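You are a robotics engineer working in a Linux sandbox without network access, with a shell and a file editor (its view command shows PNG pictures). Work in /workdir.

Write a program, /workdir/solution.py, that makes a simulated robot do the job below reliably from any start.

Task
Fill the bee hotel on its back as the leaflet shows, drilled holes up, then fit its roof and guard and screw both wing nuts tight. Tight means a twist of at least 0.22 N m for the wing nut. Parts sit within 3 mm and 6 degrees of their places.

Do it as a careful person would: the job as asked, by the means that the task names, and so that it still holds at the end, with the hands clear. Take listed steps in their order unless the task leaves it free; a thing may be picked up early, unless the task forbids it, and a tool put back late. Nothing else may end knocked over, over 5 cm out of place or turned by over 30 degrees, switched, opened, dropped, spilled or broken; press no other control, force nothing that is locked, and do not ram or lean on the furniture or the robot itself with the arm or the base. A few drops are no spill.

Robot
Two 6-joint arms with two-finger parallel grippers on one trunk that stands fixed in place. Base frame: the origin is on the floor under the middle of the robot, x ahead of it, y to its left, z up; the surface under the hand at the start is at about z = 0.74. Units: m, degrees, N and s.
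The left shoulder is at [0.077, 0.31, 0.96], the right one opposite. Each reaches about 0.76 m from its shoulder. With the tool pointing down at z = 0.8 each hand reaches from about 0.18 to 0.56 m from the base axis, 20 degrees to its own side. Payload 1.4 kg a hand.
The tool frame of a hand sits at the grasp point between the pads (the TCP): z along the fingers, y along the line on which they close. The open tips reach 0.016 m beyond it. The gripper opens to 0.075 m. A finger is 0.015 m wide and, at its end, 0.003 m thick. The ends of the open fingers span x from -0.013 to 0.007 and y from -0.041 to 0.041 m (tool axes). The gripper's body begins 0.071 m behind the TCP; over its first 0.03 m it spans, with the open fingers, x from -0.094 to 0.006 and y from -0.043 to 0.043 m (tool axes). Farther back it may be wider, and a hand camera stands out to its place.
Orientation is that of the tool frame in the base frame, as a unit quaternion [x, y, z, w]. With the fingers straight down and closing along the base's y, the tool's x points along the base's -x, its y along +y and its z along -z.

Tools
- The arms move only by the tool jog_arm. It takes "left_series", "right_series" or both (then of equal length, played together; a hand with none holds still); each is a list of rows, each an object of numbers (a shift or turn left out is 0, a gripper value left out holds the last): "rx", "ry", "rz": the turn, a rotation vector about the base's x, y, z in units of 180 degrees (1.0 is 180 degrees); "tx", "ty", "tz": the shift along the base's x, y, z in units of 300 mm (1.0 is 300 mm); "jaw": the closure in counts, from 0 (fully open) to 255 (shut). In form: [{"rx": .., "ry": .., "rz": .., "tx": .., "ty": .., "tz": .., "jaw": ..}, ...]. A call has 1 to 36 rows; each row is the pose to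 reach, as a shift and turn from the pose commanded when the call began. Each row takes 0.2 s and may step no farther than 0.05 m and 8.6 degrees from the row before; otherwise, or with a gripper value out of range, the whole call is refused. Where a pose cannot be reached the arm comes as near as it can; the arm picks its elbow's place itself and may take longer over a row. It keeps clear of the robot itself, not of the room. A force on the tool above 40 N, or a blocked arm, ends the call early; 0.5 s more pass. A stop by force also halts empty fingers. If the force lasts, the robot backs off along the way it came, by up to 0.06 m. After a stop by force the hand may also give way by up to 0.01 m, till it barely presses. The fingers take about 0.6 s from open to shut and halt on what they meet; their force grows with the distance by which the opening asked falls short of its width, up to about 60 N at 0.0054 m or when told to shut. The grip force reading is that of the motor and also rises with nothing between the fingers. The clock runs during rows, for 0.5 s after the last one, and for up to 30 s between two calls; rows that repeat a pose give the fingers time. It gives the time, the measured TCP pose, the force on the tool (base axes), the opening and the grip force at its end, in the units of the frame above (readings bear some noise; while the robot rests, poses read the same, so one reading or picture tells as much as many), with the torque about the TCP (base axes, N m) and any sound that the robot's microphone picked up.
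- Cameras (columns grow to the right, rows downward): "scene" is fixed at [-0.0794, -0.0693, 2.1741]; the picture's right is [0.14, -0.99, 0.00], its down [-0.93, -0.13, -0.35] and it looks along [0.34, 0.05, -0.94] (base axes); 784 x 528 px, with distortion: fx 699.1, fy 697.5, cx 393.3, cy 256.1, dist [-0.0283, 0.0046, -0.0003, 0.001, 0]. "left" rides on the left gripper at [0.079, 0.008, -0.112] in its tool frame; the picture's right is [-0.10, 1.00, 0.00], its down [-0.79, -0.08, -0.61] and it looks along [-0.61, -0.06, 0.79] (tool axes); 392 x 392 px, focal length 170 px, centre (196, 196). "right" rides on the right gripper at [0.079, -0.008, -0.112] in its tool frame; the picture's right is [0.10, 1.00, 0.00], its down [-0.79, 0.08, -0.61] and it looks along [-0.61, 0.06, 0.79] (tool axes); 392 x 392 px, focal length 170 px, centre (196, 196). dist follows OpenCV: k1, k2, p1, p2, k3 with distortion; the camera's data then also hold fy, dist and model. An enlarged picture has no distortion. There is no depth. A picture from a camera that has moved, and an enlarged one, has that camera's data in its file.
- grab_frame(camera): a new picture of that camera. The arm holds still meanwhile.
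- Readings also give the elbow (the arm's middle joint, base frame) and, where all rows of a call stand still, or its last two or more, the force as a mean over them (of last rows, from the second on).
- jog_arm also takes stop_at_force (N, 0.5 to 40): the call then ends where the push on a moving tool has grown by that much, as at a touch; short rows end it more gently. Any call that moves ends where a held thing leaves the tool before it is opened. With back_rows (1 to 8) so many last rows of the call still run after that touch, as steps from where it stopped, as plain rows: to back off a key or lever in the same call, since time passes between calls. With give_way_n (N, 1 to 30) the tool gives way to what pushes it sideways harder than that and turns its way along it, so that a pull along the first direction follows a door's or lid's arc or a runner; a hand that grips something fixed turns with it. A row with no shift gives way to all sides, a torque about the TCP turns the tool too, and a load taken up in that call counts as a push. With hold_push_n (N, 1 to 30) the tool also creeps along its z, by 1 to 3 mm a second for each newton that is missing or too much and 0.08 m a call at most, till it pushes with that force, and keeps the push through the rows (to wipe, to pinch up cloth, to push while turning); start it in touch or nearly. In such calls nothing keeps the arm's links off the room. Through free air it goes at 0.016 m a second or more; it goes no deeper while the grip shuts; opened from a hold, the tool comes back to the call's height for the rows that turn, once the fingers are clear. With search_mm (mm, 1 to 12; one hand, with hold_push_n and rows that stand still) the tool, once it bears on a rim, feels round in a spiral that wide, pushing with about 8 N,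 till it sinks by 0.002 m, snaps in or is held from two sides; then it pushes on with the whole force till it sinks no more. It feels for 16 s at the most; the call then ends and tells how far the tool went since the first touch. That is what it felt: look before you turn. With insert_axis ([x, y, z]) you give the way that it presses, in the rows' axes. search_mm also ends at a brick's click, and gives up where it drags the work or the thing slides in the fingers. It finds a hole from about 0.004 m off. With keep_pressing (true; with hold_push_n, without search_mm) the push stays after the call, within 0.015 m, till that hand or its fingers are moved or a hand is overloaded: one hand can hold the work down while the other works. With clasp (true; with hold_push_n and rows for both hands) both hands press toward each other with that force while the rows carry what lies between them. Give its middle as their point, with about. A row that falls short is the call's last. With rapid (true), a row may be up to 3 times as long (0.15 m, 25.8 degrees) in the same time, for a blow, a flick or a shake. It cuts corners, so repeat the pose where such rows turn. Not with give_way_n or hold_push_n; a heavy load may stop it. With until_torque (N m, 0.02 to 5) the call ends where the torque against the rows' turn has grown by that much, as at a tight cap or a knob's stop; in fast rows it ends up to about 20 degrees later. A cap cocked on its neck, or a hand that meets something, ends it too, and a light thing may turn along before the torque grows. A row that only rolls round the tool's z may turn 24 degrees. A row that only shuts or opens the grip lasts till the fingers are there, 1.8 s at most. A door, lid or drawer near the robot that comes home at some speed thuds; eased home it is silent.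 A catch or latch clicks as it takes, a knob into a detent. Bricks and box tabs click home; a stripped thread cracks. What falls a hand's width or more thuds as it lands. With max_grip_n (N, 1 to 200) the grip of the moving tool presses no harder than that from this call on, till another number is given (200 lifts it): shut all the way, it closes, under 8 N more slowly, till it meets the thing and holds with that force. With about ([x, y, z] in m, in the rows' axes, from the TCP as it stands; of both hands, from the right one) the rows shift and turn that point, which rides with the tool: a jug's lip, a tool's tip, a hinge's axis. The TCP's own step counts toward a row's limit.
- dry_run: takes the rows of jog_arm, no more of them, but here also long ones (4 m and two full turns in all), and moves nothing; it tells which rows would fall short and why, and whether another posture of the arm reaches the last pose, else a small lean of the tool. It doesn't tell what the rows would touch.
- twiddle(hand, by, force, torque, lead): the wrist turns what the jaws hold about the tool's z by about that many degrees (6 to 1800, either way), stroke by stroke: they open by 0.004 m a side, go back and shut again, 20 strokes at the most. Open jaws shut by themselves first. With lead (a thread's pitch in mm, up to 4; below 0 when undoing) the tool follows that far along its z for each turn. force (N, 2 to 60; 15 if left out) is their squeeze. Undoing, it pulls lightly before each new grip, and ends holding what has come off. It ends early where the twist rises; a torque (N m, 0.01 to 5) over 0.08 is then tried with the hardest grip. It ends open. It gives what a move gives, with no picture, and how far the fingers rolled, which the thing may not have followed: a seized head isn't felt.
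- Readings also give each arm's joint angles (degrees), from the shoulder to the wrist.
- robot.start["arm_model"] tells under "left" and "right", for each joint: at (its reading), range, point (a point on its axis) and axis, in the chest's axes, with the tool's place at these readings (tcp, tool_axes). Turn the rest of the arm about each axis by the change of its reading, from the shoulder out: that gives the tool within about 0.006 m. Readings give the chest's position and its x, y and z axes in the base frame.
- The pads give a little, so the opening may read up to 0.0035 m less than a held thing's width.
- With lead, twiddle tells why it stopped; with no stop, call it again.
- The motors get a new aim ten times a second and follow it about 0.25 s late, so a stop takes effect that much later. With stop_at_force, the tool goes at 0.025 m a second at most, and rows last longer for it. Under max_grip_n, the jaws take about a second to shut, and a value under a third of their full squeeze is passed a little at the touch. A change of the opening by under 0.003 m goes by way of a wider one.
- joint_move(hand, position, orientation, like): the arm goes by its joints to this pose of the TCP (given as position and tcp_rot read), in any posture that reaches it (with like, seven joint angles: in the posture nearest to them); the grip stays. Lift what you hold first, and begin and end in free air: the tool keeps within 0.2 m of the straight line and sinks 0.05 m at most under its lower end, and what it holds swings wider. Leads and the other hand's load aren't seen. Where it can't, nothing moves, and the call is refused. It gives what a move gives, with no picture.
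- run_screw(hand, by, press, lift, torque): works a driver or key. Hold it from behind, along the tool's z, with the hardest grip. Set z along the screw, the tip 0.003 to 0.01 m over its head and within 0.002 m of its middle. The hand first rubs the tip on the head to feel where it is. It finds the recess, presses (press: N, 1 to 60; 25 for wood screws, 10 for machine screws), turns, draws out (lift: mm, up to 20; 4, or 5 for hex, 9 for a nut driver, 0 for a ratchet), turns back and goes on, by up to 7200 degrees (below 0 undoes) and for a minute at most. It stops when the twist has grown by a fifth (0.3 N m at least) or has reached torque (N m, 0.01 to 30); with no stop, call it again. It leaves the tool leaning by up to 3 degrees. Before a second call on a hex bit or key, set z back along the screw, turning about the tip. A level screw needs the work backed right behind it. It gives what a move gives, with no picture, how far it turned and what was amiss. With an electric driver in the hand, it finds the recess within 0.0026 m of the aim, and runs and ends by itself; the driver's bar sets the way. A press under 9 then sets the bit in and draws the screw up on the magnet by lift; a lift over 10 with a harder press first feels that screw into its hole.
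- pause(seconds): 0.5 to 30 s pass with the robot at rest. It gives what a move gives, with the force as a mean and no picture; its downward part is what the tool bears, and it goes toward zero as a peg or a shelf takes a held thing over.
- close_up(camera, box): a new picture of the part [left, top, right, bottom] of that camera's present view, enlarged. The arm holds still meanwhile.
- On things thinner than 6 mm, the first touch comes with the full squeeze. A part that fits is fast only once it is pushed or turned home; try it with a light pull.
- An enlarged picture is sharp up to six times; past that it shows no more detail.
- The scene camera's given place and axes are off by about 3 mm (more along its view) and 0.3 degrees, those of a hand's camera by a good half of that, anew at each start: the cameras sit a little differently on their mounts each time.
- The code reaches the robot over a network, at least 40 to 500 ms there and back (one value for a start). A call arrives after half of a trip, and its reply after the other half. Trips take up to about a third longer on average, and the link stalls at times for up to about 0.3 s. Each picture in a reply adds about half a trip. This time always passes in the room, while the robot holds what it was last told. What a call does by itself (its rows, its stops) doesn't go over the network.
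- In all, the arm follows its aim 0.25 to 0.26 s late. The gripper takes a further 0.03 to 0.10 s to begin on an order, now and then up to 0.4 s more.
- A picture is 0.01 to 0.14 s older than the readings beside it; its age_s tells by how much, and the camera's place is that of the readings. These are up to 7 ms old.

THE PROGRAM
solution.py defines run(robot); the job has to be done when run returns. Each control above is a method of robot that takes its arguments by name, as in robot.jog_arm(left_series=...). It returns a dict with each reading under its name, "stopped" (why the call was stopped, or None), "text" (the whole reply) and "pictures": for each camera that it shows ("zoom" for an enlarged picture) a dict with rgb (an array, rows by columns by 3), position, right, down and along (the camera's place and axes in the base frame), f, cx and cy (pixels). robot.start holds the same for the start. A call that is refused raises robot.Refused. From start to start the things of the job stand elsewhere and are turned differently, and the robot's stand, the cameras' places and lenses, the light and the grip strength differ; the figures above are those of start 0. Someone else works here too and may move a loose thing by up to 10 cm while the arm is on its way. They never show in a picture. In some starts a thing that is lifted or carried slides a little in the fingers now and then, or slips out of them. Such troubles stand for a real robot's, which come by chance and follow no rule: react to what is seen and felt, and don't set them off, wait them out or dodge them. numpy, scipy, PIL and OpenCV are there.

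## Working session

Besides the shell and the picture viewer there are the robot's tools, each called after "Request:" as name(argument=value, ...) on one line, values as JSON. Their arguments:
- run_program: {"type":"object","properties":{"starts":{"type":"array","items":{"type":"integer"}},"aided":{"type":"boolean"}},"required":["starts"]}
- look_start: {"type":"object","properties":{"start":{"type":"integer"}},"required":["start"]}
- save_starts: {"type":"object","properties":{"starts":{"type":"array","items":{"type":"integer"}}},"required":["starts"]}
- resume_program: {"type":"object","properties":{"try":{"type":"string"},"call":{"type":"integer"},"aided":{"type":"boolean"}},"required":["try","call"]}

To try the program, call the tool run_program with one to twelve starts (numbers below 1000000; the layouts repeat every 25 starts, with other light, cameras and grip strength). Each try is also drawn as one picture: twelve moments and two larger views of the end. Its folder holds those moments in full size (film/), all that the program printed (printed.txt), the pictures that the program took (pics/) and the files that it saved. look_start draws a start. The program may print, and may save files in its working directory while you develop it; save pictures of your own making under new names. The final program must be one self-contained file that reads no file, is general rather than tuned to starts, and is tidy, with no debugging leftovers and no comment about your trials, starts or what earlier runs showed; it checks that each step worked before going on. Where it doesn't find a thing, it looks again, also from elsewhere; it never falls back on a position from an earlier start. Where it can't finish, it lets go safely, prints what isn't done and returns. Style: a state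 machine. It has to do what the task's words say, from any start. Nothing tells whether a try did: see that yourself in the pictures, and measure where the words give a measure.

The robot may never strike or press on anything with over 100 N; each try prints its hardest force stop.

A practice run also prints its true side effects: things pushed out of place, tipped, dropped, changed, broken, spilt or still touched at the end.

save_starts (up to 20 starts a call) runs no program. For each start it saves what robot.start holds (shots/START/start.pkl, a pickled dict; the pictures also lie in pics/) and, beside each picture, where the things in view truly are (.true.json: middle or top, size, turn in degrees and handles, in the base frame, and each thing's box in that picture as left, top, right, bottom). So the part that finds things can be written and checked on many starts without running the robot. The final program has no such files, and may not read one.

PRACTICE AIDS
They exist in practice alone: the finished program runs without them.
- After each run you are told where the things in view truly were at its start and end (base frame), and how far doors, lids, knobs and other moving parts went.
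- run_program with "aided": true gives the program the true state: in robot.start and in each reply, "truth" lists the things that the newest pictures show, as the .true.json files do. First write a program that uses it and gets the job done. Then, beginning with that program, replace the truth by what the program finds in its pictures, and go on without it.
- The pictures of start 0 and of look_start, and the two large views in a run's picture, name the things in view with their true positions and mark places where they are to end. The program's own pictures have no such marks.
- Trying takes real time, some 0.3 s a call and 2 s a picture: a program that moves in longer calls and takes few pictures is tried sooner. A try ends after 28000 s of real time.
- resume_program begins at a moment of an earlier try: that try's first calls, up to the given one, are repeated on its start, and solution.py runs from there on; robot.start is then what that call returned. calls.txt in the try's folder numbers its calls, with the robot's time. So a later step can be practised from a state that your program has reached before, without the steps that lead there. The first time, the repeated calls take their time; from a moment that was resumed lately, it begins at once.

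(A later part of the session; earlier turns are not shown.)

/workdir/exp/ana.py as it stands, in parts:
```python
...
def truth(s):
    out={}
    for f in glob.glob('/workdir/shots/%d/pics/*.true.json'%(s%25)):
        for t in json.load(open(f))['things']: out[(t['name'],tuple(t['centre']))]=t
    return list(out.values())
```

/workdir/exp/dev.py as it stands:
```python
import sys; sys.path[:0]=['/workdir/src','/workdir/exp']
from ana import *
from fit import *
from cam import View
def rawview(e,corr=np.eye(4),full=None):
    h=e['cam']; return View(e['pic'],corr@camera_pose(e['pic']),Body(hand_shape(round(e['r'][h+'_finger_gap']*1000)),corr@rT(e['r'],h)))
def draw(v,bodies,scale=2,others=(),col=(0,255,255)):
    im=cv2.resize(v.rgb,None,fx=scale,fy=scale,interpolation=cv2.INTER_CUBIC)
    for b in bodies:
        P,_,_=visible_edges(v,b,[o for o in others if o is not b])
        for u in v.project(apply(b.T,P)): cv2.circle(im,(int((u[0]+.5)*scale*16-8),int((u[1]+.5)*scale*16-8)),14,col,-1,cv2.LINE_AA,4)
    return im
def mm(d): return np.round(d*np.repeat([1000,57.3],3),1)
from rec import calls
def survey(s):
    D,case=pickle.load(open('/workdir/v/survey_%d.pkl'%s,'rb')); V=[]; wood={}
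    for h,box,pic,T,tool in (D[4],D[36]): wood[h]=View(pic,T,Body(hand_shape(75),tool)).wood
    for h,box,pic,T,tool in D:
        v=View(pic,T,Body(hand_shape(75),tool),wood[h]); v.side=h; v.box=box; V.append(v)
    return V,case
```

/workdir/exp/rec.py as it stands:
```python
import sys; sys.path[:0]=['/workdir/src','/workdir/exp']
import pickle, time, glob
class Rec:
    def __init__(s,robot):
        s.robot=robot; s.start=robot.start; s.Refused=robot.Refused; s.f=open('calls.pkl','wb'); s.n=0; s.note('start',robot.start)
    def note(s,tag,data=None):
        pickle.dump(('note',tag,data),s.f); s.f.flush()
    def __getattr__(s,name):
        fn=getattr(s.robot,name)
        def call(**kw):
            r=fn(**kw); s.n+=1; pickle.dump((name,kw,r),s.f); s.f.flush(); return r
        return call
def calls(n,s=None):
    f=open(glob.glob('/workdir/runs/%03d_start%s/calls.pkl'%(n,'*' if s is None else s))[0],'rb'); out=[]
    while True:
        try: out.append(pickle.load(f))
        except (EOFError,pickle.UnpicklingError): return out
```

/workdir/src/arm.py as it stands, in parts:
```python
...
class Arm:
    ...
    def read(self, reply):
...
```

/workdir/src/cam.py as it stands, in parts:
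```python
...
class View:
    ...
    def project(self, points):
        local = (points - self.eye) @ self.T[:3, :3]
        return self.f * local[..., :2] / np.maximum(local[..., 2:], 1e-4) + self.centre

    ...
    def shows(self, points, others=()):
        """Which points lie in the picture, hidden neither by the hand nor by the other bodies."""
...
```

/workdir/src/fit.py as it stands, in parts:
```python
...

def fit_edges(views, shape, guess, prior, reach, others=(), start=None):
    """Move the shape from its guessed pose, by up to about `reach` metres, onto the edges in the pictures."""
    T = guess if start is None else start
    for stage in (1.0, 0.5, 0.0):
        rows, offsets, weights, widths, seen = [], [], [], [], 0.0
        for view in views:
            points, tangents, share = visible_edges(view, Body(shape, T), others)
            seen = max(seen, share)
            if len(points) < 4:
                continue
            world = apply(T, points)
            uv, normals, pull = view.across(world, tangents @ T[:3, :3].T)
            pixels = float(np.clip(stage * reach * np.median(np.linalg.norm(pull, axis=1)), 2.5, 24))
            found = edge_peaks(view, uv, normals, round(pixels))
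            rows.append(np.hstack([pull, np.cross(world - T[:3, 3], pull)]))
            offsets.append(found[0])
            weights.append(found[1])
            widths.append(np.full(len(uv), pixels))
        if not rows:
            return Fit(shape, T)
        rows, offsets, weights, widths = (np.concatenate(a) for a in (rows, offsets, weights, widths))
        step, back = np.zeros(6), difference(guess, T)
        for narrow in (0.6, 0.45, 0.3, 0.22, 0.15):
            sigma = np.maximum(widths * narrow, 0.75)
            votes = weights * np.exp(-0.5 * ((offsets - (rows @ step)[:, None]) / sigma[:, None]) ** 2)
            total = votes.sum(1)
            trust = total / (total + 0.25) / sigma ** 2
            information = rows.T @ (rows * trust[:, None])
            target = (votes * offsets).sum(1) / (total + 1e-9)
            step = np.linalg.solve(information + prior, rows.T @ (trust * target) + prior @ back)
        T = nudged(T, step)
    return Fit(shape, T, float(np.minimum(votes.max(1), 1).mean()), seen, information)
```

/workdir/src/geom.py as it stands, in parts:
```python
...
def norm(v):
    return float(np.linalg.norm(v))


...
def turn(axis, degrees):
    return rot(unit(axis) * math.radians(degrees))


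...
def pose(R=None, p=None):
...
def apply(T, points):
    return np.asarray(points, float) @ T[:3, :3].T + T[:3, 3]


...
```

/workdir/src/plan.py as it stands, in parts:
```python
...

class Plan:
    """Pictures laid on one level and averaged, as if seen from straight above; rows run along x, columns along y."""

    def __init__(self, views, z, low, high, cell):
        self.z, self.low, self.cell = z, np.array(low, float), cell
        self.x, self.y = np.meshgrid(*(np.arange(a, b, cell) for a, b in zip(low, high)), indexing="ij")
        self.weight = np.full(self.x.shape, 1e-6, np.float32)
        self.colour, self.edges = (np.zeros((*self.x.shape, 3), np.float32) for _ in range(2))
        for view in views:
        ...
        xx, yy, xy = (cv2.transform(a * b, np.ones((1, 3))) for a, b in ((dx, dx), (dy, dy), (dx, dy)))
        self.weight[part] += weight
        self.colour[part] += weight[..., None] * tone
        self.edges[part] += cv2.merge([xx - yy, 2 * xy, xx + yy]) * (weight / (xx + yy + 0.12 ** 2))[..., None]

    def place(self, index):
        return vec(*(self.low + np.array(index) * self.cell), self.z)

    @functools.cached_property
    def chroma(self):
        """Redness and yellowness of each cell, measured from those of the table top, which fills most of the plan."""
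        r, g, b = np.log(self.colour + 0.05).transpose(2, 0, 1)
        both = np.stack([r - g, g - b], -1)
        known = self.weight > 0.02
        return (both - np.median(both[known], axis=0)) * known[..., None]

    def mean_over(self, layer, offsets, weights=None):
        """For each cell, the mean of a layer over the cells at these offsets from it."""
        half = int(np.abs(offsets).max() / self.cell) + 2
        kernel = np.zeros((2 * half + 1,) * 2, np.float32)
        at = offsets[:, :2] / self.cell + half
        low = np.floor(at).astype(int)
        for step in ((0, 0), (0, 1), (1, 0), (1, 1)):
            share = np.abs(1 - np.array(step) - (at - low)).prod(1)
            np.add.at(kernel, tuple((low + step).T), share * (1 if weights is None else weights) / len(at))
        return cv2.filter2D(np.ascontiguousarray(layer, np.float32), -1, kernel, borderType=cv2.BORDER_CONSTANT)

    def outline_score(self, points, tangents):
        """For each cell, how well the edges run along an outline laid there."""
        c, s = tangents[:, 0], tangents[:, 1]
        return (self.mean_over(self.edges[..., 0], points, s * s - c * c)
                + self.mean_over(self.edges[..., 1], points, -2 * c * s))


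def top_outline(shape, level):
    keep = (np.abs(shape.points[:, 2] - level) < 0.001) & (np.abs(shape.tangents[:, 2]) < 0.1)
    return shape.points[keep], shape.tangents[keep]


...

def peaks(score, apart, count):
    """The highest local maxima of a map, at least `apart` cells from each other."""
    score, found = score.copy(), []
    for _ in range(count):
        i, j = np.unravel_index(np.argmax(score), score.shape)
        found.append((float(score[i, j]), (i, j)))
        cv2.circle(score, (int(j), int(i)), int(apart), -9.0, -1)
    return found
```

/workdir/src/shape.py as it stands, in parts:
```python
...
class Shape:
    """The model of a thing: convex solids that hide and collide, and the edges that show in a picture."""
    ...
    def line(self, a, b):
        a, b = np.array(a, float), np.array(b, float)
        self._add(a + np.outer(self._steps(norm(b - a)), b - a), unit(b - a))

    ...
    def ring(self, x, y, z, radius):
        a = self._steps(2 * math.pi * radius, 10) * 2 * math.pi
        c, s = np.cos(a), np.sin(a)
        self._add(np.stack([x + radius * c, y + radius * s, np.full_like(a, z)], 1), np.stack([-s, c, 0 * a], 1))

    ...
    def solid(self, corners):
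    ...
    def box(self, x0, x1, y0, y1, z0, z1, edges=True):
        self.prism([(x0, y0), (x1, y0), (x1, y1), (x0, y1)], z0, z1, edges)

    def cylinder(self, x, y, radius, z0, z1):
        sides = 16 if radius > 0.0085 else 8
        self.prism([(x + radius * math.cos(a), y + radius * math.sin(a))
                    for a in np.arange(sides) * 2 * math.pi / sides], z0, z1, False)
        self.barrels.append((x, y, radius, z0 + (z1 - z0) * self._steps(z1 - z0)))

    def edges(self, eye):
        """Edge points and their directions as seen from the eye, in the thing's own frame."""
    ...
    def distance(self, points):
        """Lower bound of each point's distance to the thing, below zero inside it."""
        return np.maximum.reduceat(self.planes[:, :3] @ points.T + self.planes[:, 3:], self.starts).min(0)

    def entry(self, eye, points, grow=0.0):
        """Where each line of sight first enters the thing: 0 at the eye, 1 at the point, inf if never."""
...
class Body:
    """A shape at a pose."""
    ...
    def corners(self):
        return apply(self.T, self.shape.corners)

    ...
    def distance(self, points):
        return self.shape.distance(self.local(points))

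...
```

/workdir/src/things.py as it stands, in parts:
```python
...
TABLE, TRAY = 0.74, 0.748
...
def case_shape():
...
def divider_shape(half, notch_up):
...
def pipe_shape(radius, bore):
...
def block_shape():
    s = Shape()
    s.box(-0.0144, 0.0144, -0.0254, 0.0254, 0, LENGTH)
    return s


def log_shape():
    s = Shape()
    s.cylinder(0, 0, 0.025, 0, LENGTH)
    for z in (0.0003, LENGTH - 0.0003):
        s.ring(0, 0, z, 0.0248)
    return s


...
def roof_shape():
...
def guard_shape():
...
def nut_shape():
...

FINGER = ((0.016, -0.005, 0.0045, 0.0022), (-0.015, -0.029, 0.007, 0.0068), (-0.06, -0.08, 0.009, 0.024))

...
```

View /workdir/v/a.png

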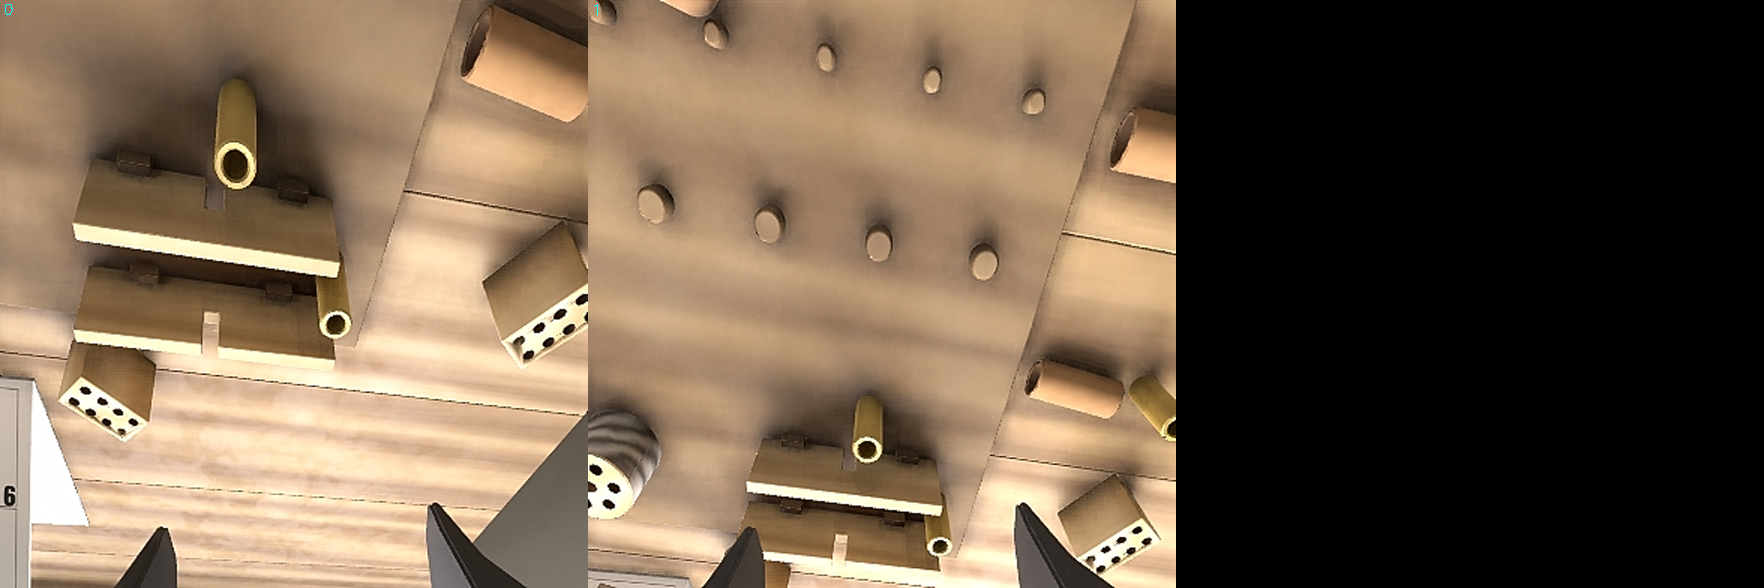

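```bash
cd /workdir && python3 - <<'E'
p='/workdir/src/things.py'
s=open(p).read()
s=s.replace('''FINGER = (''','''def tray_shape():
    s = Shape(0.006)
    s.box(-0.16, 0.16, -0.15, 0.15, 0, TRAY - TABLE)
    for x, radius, row in ((-0.119, 0.004, np.arange(-0.121, 0.12, 0.048)), (-0.053, 0.007, np.arange(-0.063, 0.12, 0.058))):
        for y in row:
            s.cylinder(x, y, radius, 0.008, 0.018)
            s.ring(x, y, 0.018, radius)
    for x in (0.08, 0.135):
        for y in (0.01, 0.09):
            s.box(x - 0.011, x + 0.011, y - 0.009, y + 0.009, 0.008, 0.018, False)
    return s


def board_shape():
    s = Shape(0.006)
    s.box(-0.16, 0.16, -0.15, 0.15, 0, TRAY - TABLE)
    for y in (-0.047, 0.113):
        s.box(-0.103, -0.001, y - 0.005, y + 0.005, 0.008, 0.017)
    for x in (-0.103, -0.025):
        s.cylinder(x, -0.113, 0.002, 0.008, 0.018)
    return s


def leaflet_shape():
    s = Shape(0.008)
    s.solid([(x, y, z) for x, z in ((0, 0), (0.149, 0.26), (0.17, 0)) for y in (-0.21, 0.21)])
    s.line((0, -0.21, 0.003), (0, 0.21, 0.003))
    for y in (-0.21, 0.21):
        s.line((0, y, 0.003), (0.149, y, 0.26))
    return s


FINGER = (''')
s+='''

UPRIGHT, LYING, ON_EDGE = np.eye(3), turn(Y, 90), turn(X, 90)


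class Kind:
    """A sort of thing. Each posture is a way in which it rests, with the turns about the vertical that look different."""

    def __init__(self, name, shape, count, postures, tint=None):
        self.name, self.shape, self.count, self.postures, self.tint = name, shape, count, postures, tint

    def resting(self, R, x, y, support):
        """Its pose when it rests, turned by R, with its middle over (x, y)."""
        middle = R @ self.shape.middle
        return pose(R, vec(x - middle[0], y - middle[1], support - (self.shape.corners @ R[2]).min()))


HALF_TURN = range(0, 180, 12)
ROUND = [(UPRIGHT, [0]), (LYING, HALF_TURN)]
CASE = Kind("case", case_shape(), 1, [(UPRIGHT, range(0, 360, 6))], (0.1, -0.02))
TRAY_KIND = Kind("tray", tray_shape(), 1, [(UPRIGHT, np.arange(-9, 9.1, 1.5))])
BOARD = Kind("parts board", board_shape(), 1, [(UPRIGHT, np.arange(-15, 15.1, 1.5))])
LEAFLET = Kind("leaflet", leaflet_shape(), 1, [(UPRIGHT, np.arange(-25, 25.1, 1))], (-0.1, -0.1))
LONG_DIVIDER = Kind("long divider", divider_shape(0.0735, True), 1, [(UPRIGHT, range(0, 180, 3))])
SHORT_DIVIDER = Kind("short divider", divider_shape(0.0625, False), 1, [(UPRIGHT, range(0, 180, 3))])
CANE = Kind("bamboo cane", pipe_shape(0.009, 0.0054), 6, ROUND, (0.01, 0.2))
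TUBE = Kind("nesting tube", pipe_shape(0.012, 0.0089), 4, ROUND, (0.08, 0.07))
BLOCK = Kind("drilled block", block_shape(), 2, [(UPRIGHT, HALF_TURN), (LYING, HALF_TURN), (ON_EDGE, HALF_TURN)])
LOG = Kind("birch log", log_shape(), 1, ROUND)
ROOF = Kind("roof", roof_shape(), 1, [(UPRIGHT, range(0, 360, 4))], (-0.3, 0.0))
GUARD = Kind("guard", guard_shape(), 1, [(UPRIGHT, range(0, 180, 4))], (-0.3, 0.0))
NUT = Kind("wing nut", nut_shape(), 2, [(UPRIGHT, HALF_TURN), (turn(X, 107), range(0, 360, 15))], (0.03, 0.25))
'''
open(p,'w').write(s)
p='/workdir/src/fit.py'
s=open(p).read()
s=s.replace("def fit_edges(views, shape, guess, prior, reach, others=(), start=None):","def fit_edges(views, shape, guess, prior, reach, others=(), start=None, slack=0.0):")
s=s.replace('''onto the edges in the pictures."""''','''onto the edges in the pictures.

    `slack` is the distance by which the pictures may disagree."""''')
s=s.replace('''            pixels = float(np.clip(stage * reach * np.median(np.linalg.norm(pull, axis=1)), 2.5, 24))
''','''            scale = np.median(np.linalg.norm(pull, axis=1))
            finest = math.hypot(0.75, slack * scale)
            pixels = float(np.clip(stage * reach * scale, 3 * finest, 24))
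''').replace("widths.append(np.full(len(uv), pixels))","widths.append(np.tile([pixels, finest], (len(uv), 1)))").replace("sigma = np.maximum(widths * narrow, 0.75)","sigma = np.maximum(widths[:, 0] * narrow, widths[:, 1])")
open(p,'w').write(s)
p='/workdir/src/plan.py'
s=open(p).read()
a=s.index('    @functools.cached_property\n    def chroma'); b=s.index('    def mean_over')
s=s[:a]+'''    def tinted(self, tint):
        """From 0 to 1: how far each cell's colour has gone from the table's toward this redness and yellowness."""
        return tint_share(self.colour, tint) * (self.weight > 0.02)

'''+s[b:]
s=s.replace('''class Plan:''','''def tint_share(tone, tint):
    r, g, b = np.moveaxis(np.log(tone + 0.01), -1, 0)
    along, across = (r - g) * tint[0] + (g - b) * tint[1], (r - g) * tint[1] - (g - b) * tint[0]
    return np.clip((1.4 * along - 0.7 * np.abs(across)) / np.dot(tint, tint) - 0.1, 0, 1)


class Plan:''',1)
a=s.index('def top_outline'); b=s.index('def peaks')
s=s[:a]+s[b:]
open(p,'w').write(s)
E
cat > src/find.py <<'E'
from plan import *

FIELD = (vec(0.19, -0.68), vec(0.84, 0.68))
LEVEL_STEP = TRAY - TABLE


class Thing(Body):
    """One of the things on the table, where it was last seen."""

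    def __init__(self, kind, T, quality=1.0):
        super().__init__(kind.shape, T)
        self.kind, self.quality = kind, quality


def outline(kind, R):
    """The edges that show from above in this posture, from the middle, and their height over the support."""
    T = kind.resting(R, 0, 0, 0)
    eye = apply(inv(T), 50 * Z)
    points, tangents = kind.shape.edges(eye)
    keep = (kind.shape.entry(eye, points, -0.0003) >= 1) & (np.abs(tangents @ R[2]) < 0.5)
    points, tangents = apply(T, points[keep]), tangents[keep] @ R.T
    level = np.percentile(points[:, 2], 60)
    keep = np.abs(points[:, 2] - level) < 0.0095
    return points[keep], tangents[keep], level


def best_views(views, body, others, count):
    """The sharpest pictures of a body, each from a place of its own."""
    probes = apply(body.T, body.shape.points[::max(1, len(body.shape.points) // 20)])
    ranked = []
    for view in views:
        sight = body.middle - view.eye
        uv = view.project(probes)
        if ((uv > 0) & (uv < view.size)).all(1).mean() > 0.3:
            ranked.append((view.shows(probes, others).mean() ** 3 * math.sqrt(view.f) * -sight[2] / norm(sight) ** 3, view))
    chosen = []
    for worth, view in sorted(ranked, key=lambda entry: -entry[0]):
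        if worth > 0.25 * max(entry[0] for entry in ranked) and all(norm(view.eye - o.eye) > 0.02 for o in chosen):
            chosen.append(view)
    return chosen[:count]


def overlap(a, b, depth=0.003):
    """Whether two bodies take the same room."""
    if norm(a.middle - b.middle) > a.shape.radius + b.shape.radius:
        return False
    return any(other.distance(np.vstack([apply(one.T, one.shape.points), one.middle])).min() < -depth
               for one, other in ((a, b), (b, a)))


class Finder:
    """Finds things in a set of pictures: outlines laid on plans suggest places, edge fits confirm them."""

    def __init__(self, views, low=FIELD[0], high=FIELD[1], cell=0.0015):
        self.views, self.low, self.high, self.cell, self.plans = views, low, high, cell, {}

    def plan(self, z):
        step = round((z - TABLE - 0.002) / LEVEL_STEP)
        if step not in self.plans:
            self.plans[step] = Plan(self.views, TABLE + 0.002 + step * LEVEL_STEP, self.low, self.high, self.cell)
        return self.plans[step]

    def suggestions(self, kind, known, count):
        found = []
        for R, yaws in kind.postures:
            points, tangents, level = outline(kind, R)
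            for support in (TABLE, TRAY) if kind.shape.radius < 0.15 else (TABLE,):
                plan = self.plan(support + level)
                tint = None if kind.tint is None else plan.tinted(kind.tint)
                best, which = np.full(plan.x.shape, -1, np.float32), np.zeros(plan.x.shape)
                for yaw in yaws:
                    score = plan.outline_score(points @ turn(Z, yaw).T, tangents @ turn(Z, yaw).T)
                    if tint is not None:
                        score += 0.5 * plan.mean_over(tint, 0.85 * points @ turn(Z, yaw).T)
                    which[score > best] = yaw
                    best = np.maximum(best, score)
                for body in known:
                    plan.blank(best, body)
                for score, at in peaks(best, 0.008 / self.cell, count):
                    found.append((score, kind.resting(turn(Z, which[at]) @ R, *plan.place(at)[:2], support)))
        return sorted(found, key=lambda entry: -entry[0])
E
cat >> src/plan.py <<'E'
E
python3 - <<'E'
p='/workdir/src/plan.py'
s=open(p).read()
s=s.replace('''    def tinted(''','''    def blank(self, score, body):
        """Rule out the cells under a body."""
        cells = ((body.corners[:, :2] - self.low) / self.cell)[:, ::-1].astype(np.int32)
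        cv2.fillConvexPoly(score, cv2.convexHull(cells), -1.0)

    def tinted(''',1)
open(p,'w').write(s)
E
cd exp && cat > t13.py <<'E'
from dev import *
from find import *
import time
def tr(s,name): return [t for t in truth(s) if t['name']==name]
for s in map(int,sys.argv[1:]):
    V,case=survey(s); F=Finder([v for v in V if v.box]); known=[Thing(CASE,case)]; t0=time.time()
    for k in (LONG_DIVIDER,SHORT_DIVIDER,LOG,BLOCK,TUBE,CANE):
        sg=F.suggestions(k,known,k.count+4); out=[]; used=[]
        for sc,T in sg:
            m=Body(k.shape,T).middle
            if any(norm((m-u)[:2])<.012 for u in used): continue
            used.append(m); d=min(norm((m-vec(*t['centre']))[:2]) for t in tr(s,k.name))
            out.append('%.2f%s%s'%(sc,'' if T[2,2]>.9 else 'L','*' if d<.008 else '~' if d<.02 else ''))
        print(s,k.name,*out[:k.count+5])
    print(time.time()-t0)
E
OMP_NUM_THREADS=1 python3 t13.py 0 30 10
```

```text
0 long divider 0.60 0.59 0.57 0.56
0 short divider 0.68 0.68* 0.65 0.65 0.65
0 birch log 0.64L 0.59L 0.58L 0.35* 0.26 0.26
0 drilled block 0.52* 0.52* 0.40L 0.39L 0.38L 0.38L 0.38
0 nesting tube 0.94* 0.91* 0.85* 0.80* 0.66L 0.64L 0.64 0.62L 0.62
0 bamboo cane 0.97* 0.96 0.85 0.83 0.83* 0.82 0.82* 0.81* 0.69L* 0.66* 0.55L
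22.07324504852295
30 long divider 0.68 0.64 0.60
30 short divider 0.79 0.76 0.74*
30 birch log 0.59* 0.58L 0.57L 0.53L 0.53L 0.52L
30 drilled block 0.56* 0.52L* 0.42L 0.42L 0.41 0.41L 0.40
30 nesting tube 1.03* 0.91* 0.88L* 0.84L~ 0.73L* 0.68L 0.66L 0.66L 0.66~
30 bamboo cane 1.01* 1.01* 0.88* 0.84 0.77L~ 0.77 0.70 0.65 0.63* 0.62L~ 0.59*
19.499956130981445
10 long divider 0.57 0.55 0.55 0.55 0.54 0.54
10 short divider 0.73 0.70 0.70*
10 birch log 0.78L 0.72L 0.68* 0.58L 0.52L 0.30
10 drilled block 0.67L* 0.66* 0.41 0.41L~ 0.40L 0.40L 0.40L
10 nesting tube 1.07* 1.00* 0.97* 0.74L* 0.72L 0.70L 0.69L 0.69L 0.68L
10 bamboo cane 1.06* 1.02* 0.96* 0.81 0.80* 0.78* 0.77 0.74 0.60* 0.56L 0.55L
18.11760377883911
```

```bash
cd /workdir; ls -la . src exp; wc -l src/*.py
```

```text
.:
total 52
drwxr-xr-x  9 agent agent 4096 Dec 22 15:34 .
drwxr-xr-x 22 root  root  4096 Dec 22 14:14 ..
drwxr-xr-x  3 agent agent 4096 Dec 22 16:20 exp
drwxr-xr-x  2 agent agent 4096 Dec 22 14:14 pics
drwxr-xr-x 39 agent agent 4096 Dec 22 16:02 runs
drwxr-xr-x 14 agent agent 4096 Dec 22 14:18 shots
-rw-r--r--  1 agent agent 1833 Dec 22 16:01 solution.py
drwxr-xr-x  3 agent agent 4096 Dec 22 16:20 src
drwxr-xr-x  3 agent agent 4096 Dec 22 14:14 start0
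-rw-r--r--  1 agent agent  246 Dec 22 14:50 t1.py
drwxr-xr-x  2 agent agent 4096 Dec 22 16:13 v

exp:
total 104
drwxr-xr-x 3 agent agent 4096 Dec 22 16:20 .
drwxr-xr-x 9 agent agent 4096 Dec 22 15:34 ..
drwxr-xr-x 2 agent agent 4096 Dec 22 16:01 __pycache__
-rw-r--r-- 1 agent agent 1470 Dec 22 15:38 ana.py
-rw-r--r-- 1 agent agent 1800 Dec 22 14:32 case_id.py
-rw-r--r-- 1 agent agent 1066 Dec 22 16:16 dev.py
-rw-r--r-- 1 agent agent 3139 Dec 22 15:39 drv.py
-rw-r--r-- 1 agent agent 1301 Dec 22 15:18 guard_id.py
-rw-r--r-- 1 agent agent 6825 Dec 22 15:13 ident.py
-rw-r--r-- 1 agent agent 1832 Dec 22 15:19 nut_id.py
-rw-r--r-- 1 agent agent 1784 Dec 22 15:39 oldcam.py
-rw-r--r-- 1 agent agent  774 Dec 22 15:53 rec.py
-rw-r--r-- 1 agent agent 1403 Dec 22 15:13 roof_id.py
-rw-r--r-- 1 agent agent  288 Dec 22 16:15 t10.py
-rw-r--r-- 1 agent agent 1013 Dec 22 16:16 t11.py
-rw-r--r-- 1 agent agent 2048 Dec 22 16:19 t12.py
-rw-r--r-- 1 agent agent  754 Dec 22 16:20 t13.py
-rw-r--r-- 1 agent agent  470 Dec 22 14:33 t2.py
-rw-r--r-- 1 agent agent  925 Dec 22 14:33 t3.py
-rw-r--r-- 1 agent agent 2202 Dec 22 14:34 t4.py
-rw-r--r-- 1 agent agent  797 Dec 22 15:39 t5.py
-rw-r--r-- 1 agent agent  128 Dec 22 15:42 t6.py
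-rw-r--r-- 1 agent agent 1379 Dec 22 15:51 t7.py
-rw-r--r-- 1 agent agent 1417 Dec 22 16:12 t8.py
-rw-r--r-- 1 agent agent 1425 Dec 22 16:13 t9.py

src:
total 76
drwxr-xr-x 3 agent agent 4096 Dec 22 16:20 .
drwxr-xr-x 9 agent agent 4096 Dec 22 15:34 ..
drwxr-xr-x 2 agent agent 4096 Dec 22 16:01 __pycache__
-rw-r--r-- 1 agent agent 5709 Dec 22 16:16 arm.py
-rw-r--r-- 1 agent agent 2543 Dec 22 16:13 calib.py
-rw-r--r-- 1 agent agent 3460 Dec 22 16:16 cam.py
-rw-r--r-- 1 agent agent 3636 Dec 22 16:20 find.py
-rw-r--r-- 1 agent agent 4608 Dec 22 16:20 fit.py
-rw-r--r-- 1 agent agent 2697 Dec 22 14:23 geom.py
-rw-r--r-- 1 agent agent 2674 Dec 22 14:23 kin.py
-rw-r--r-- 1 agent agent 4452 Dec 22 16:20 plan.py
-rw-r--r-- 1 agent agent 5097 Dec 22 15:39 shape.py
-rw-r--r-- 1 agent agent 8270 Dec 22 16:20 things.py
  119 src/arm.py
   56 src/calib.py
   77 src/cam.py
   81 src/find.py
   87 src/fit.py
  116 src/geom.py
   64 src/kin.py
   82 src/plan.py
  117 src/shape.py
  194 src/things.py
  993 total
```

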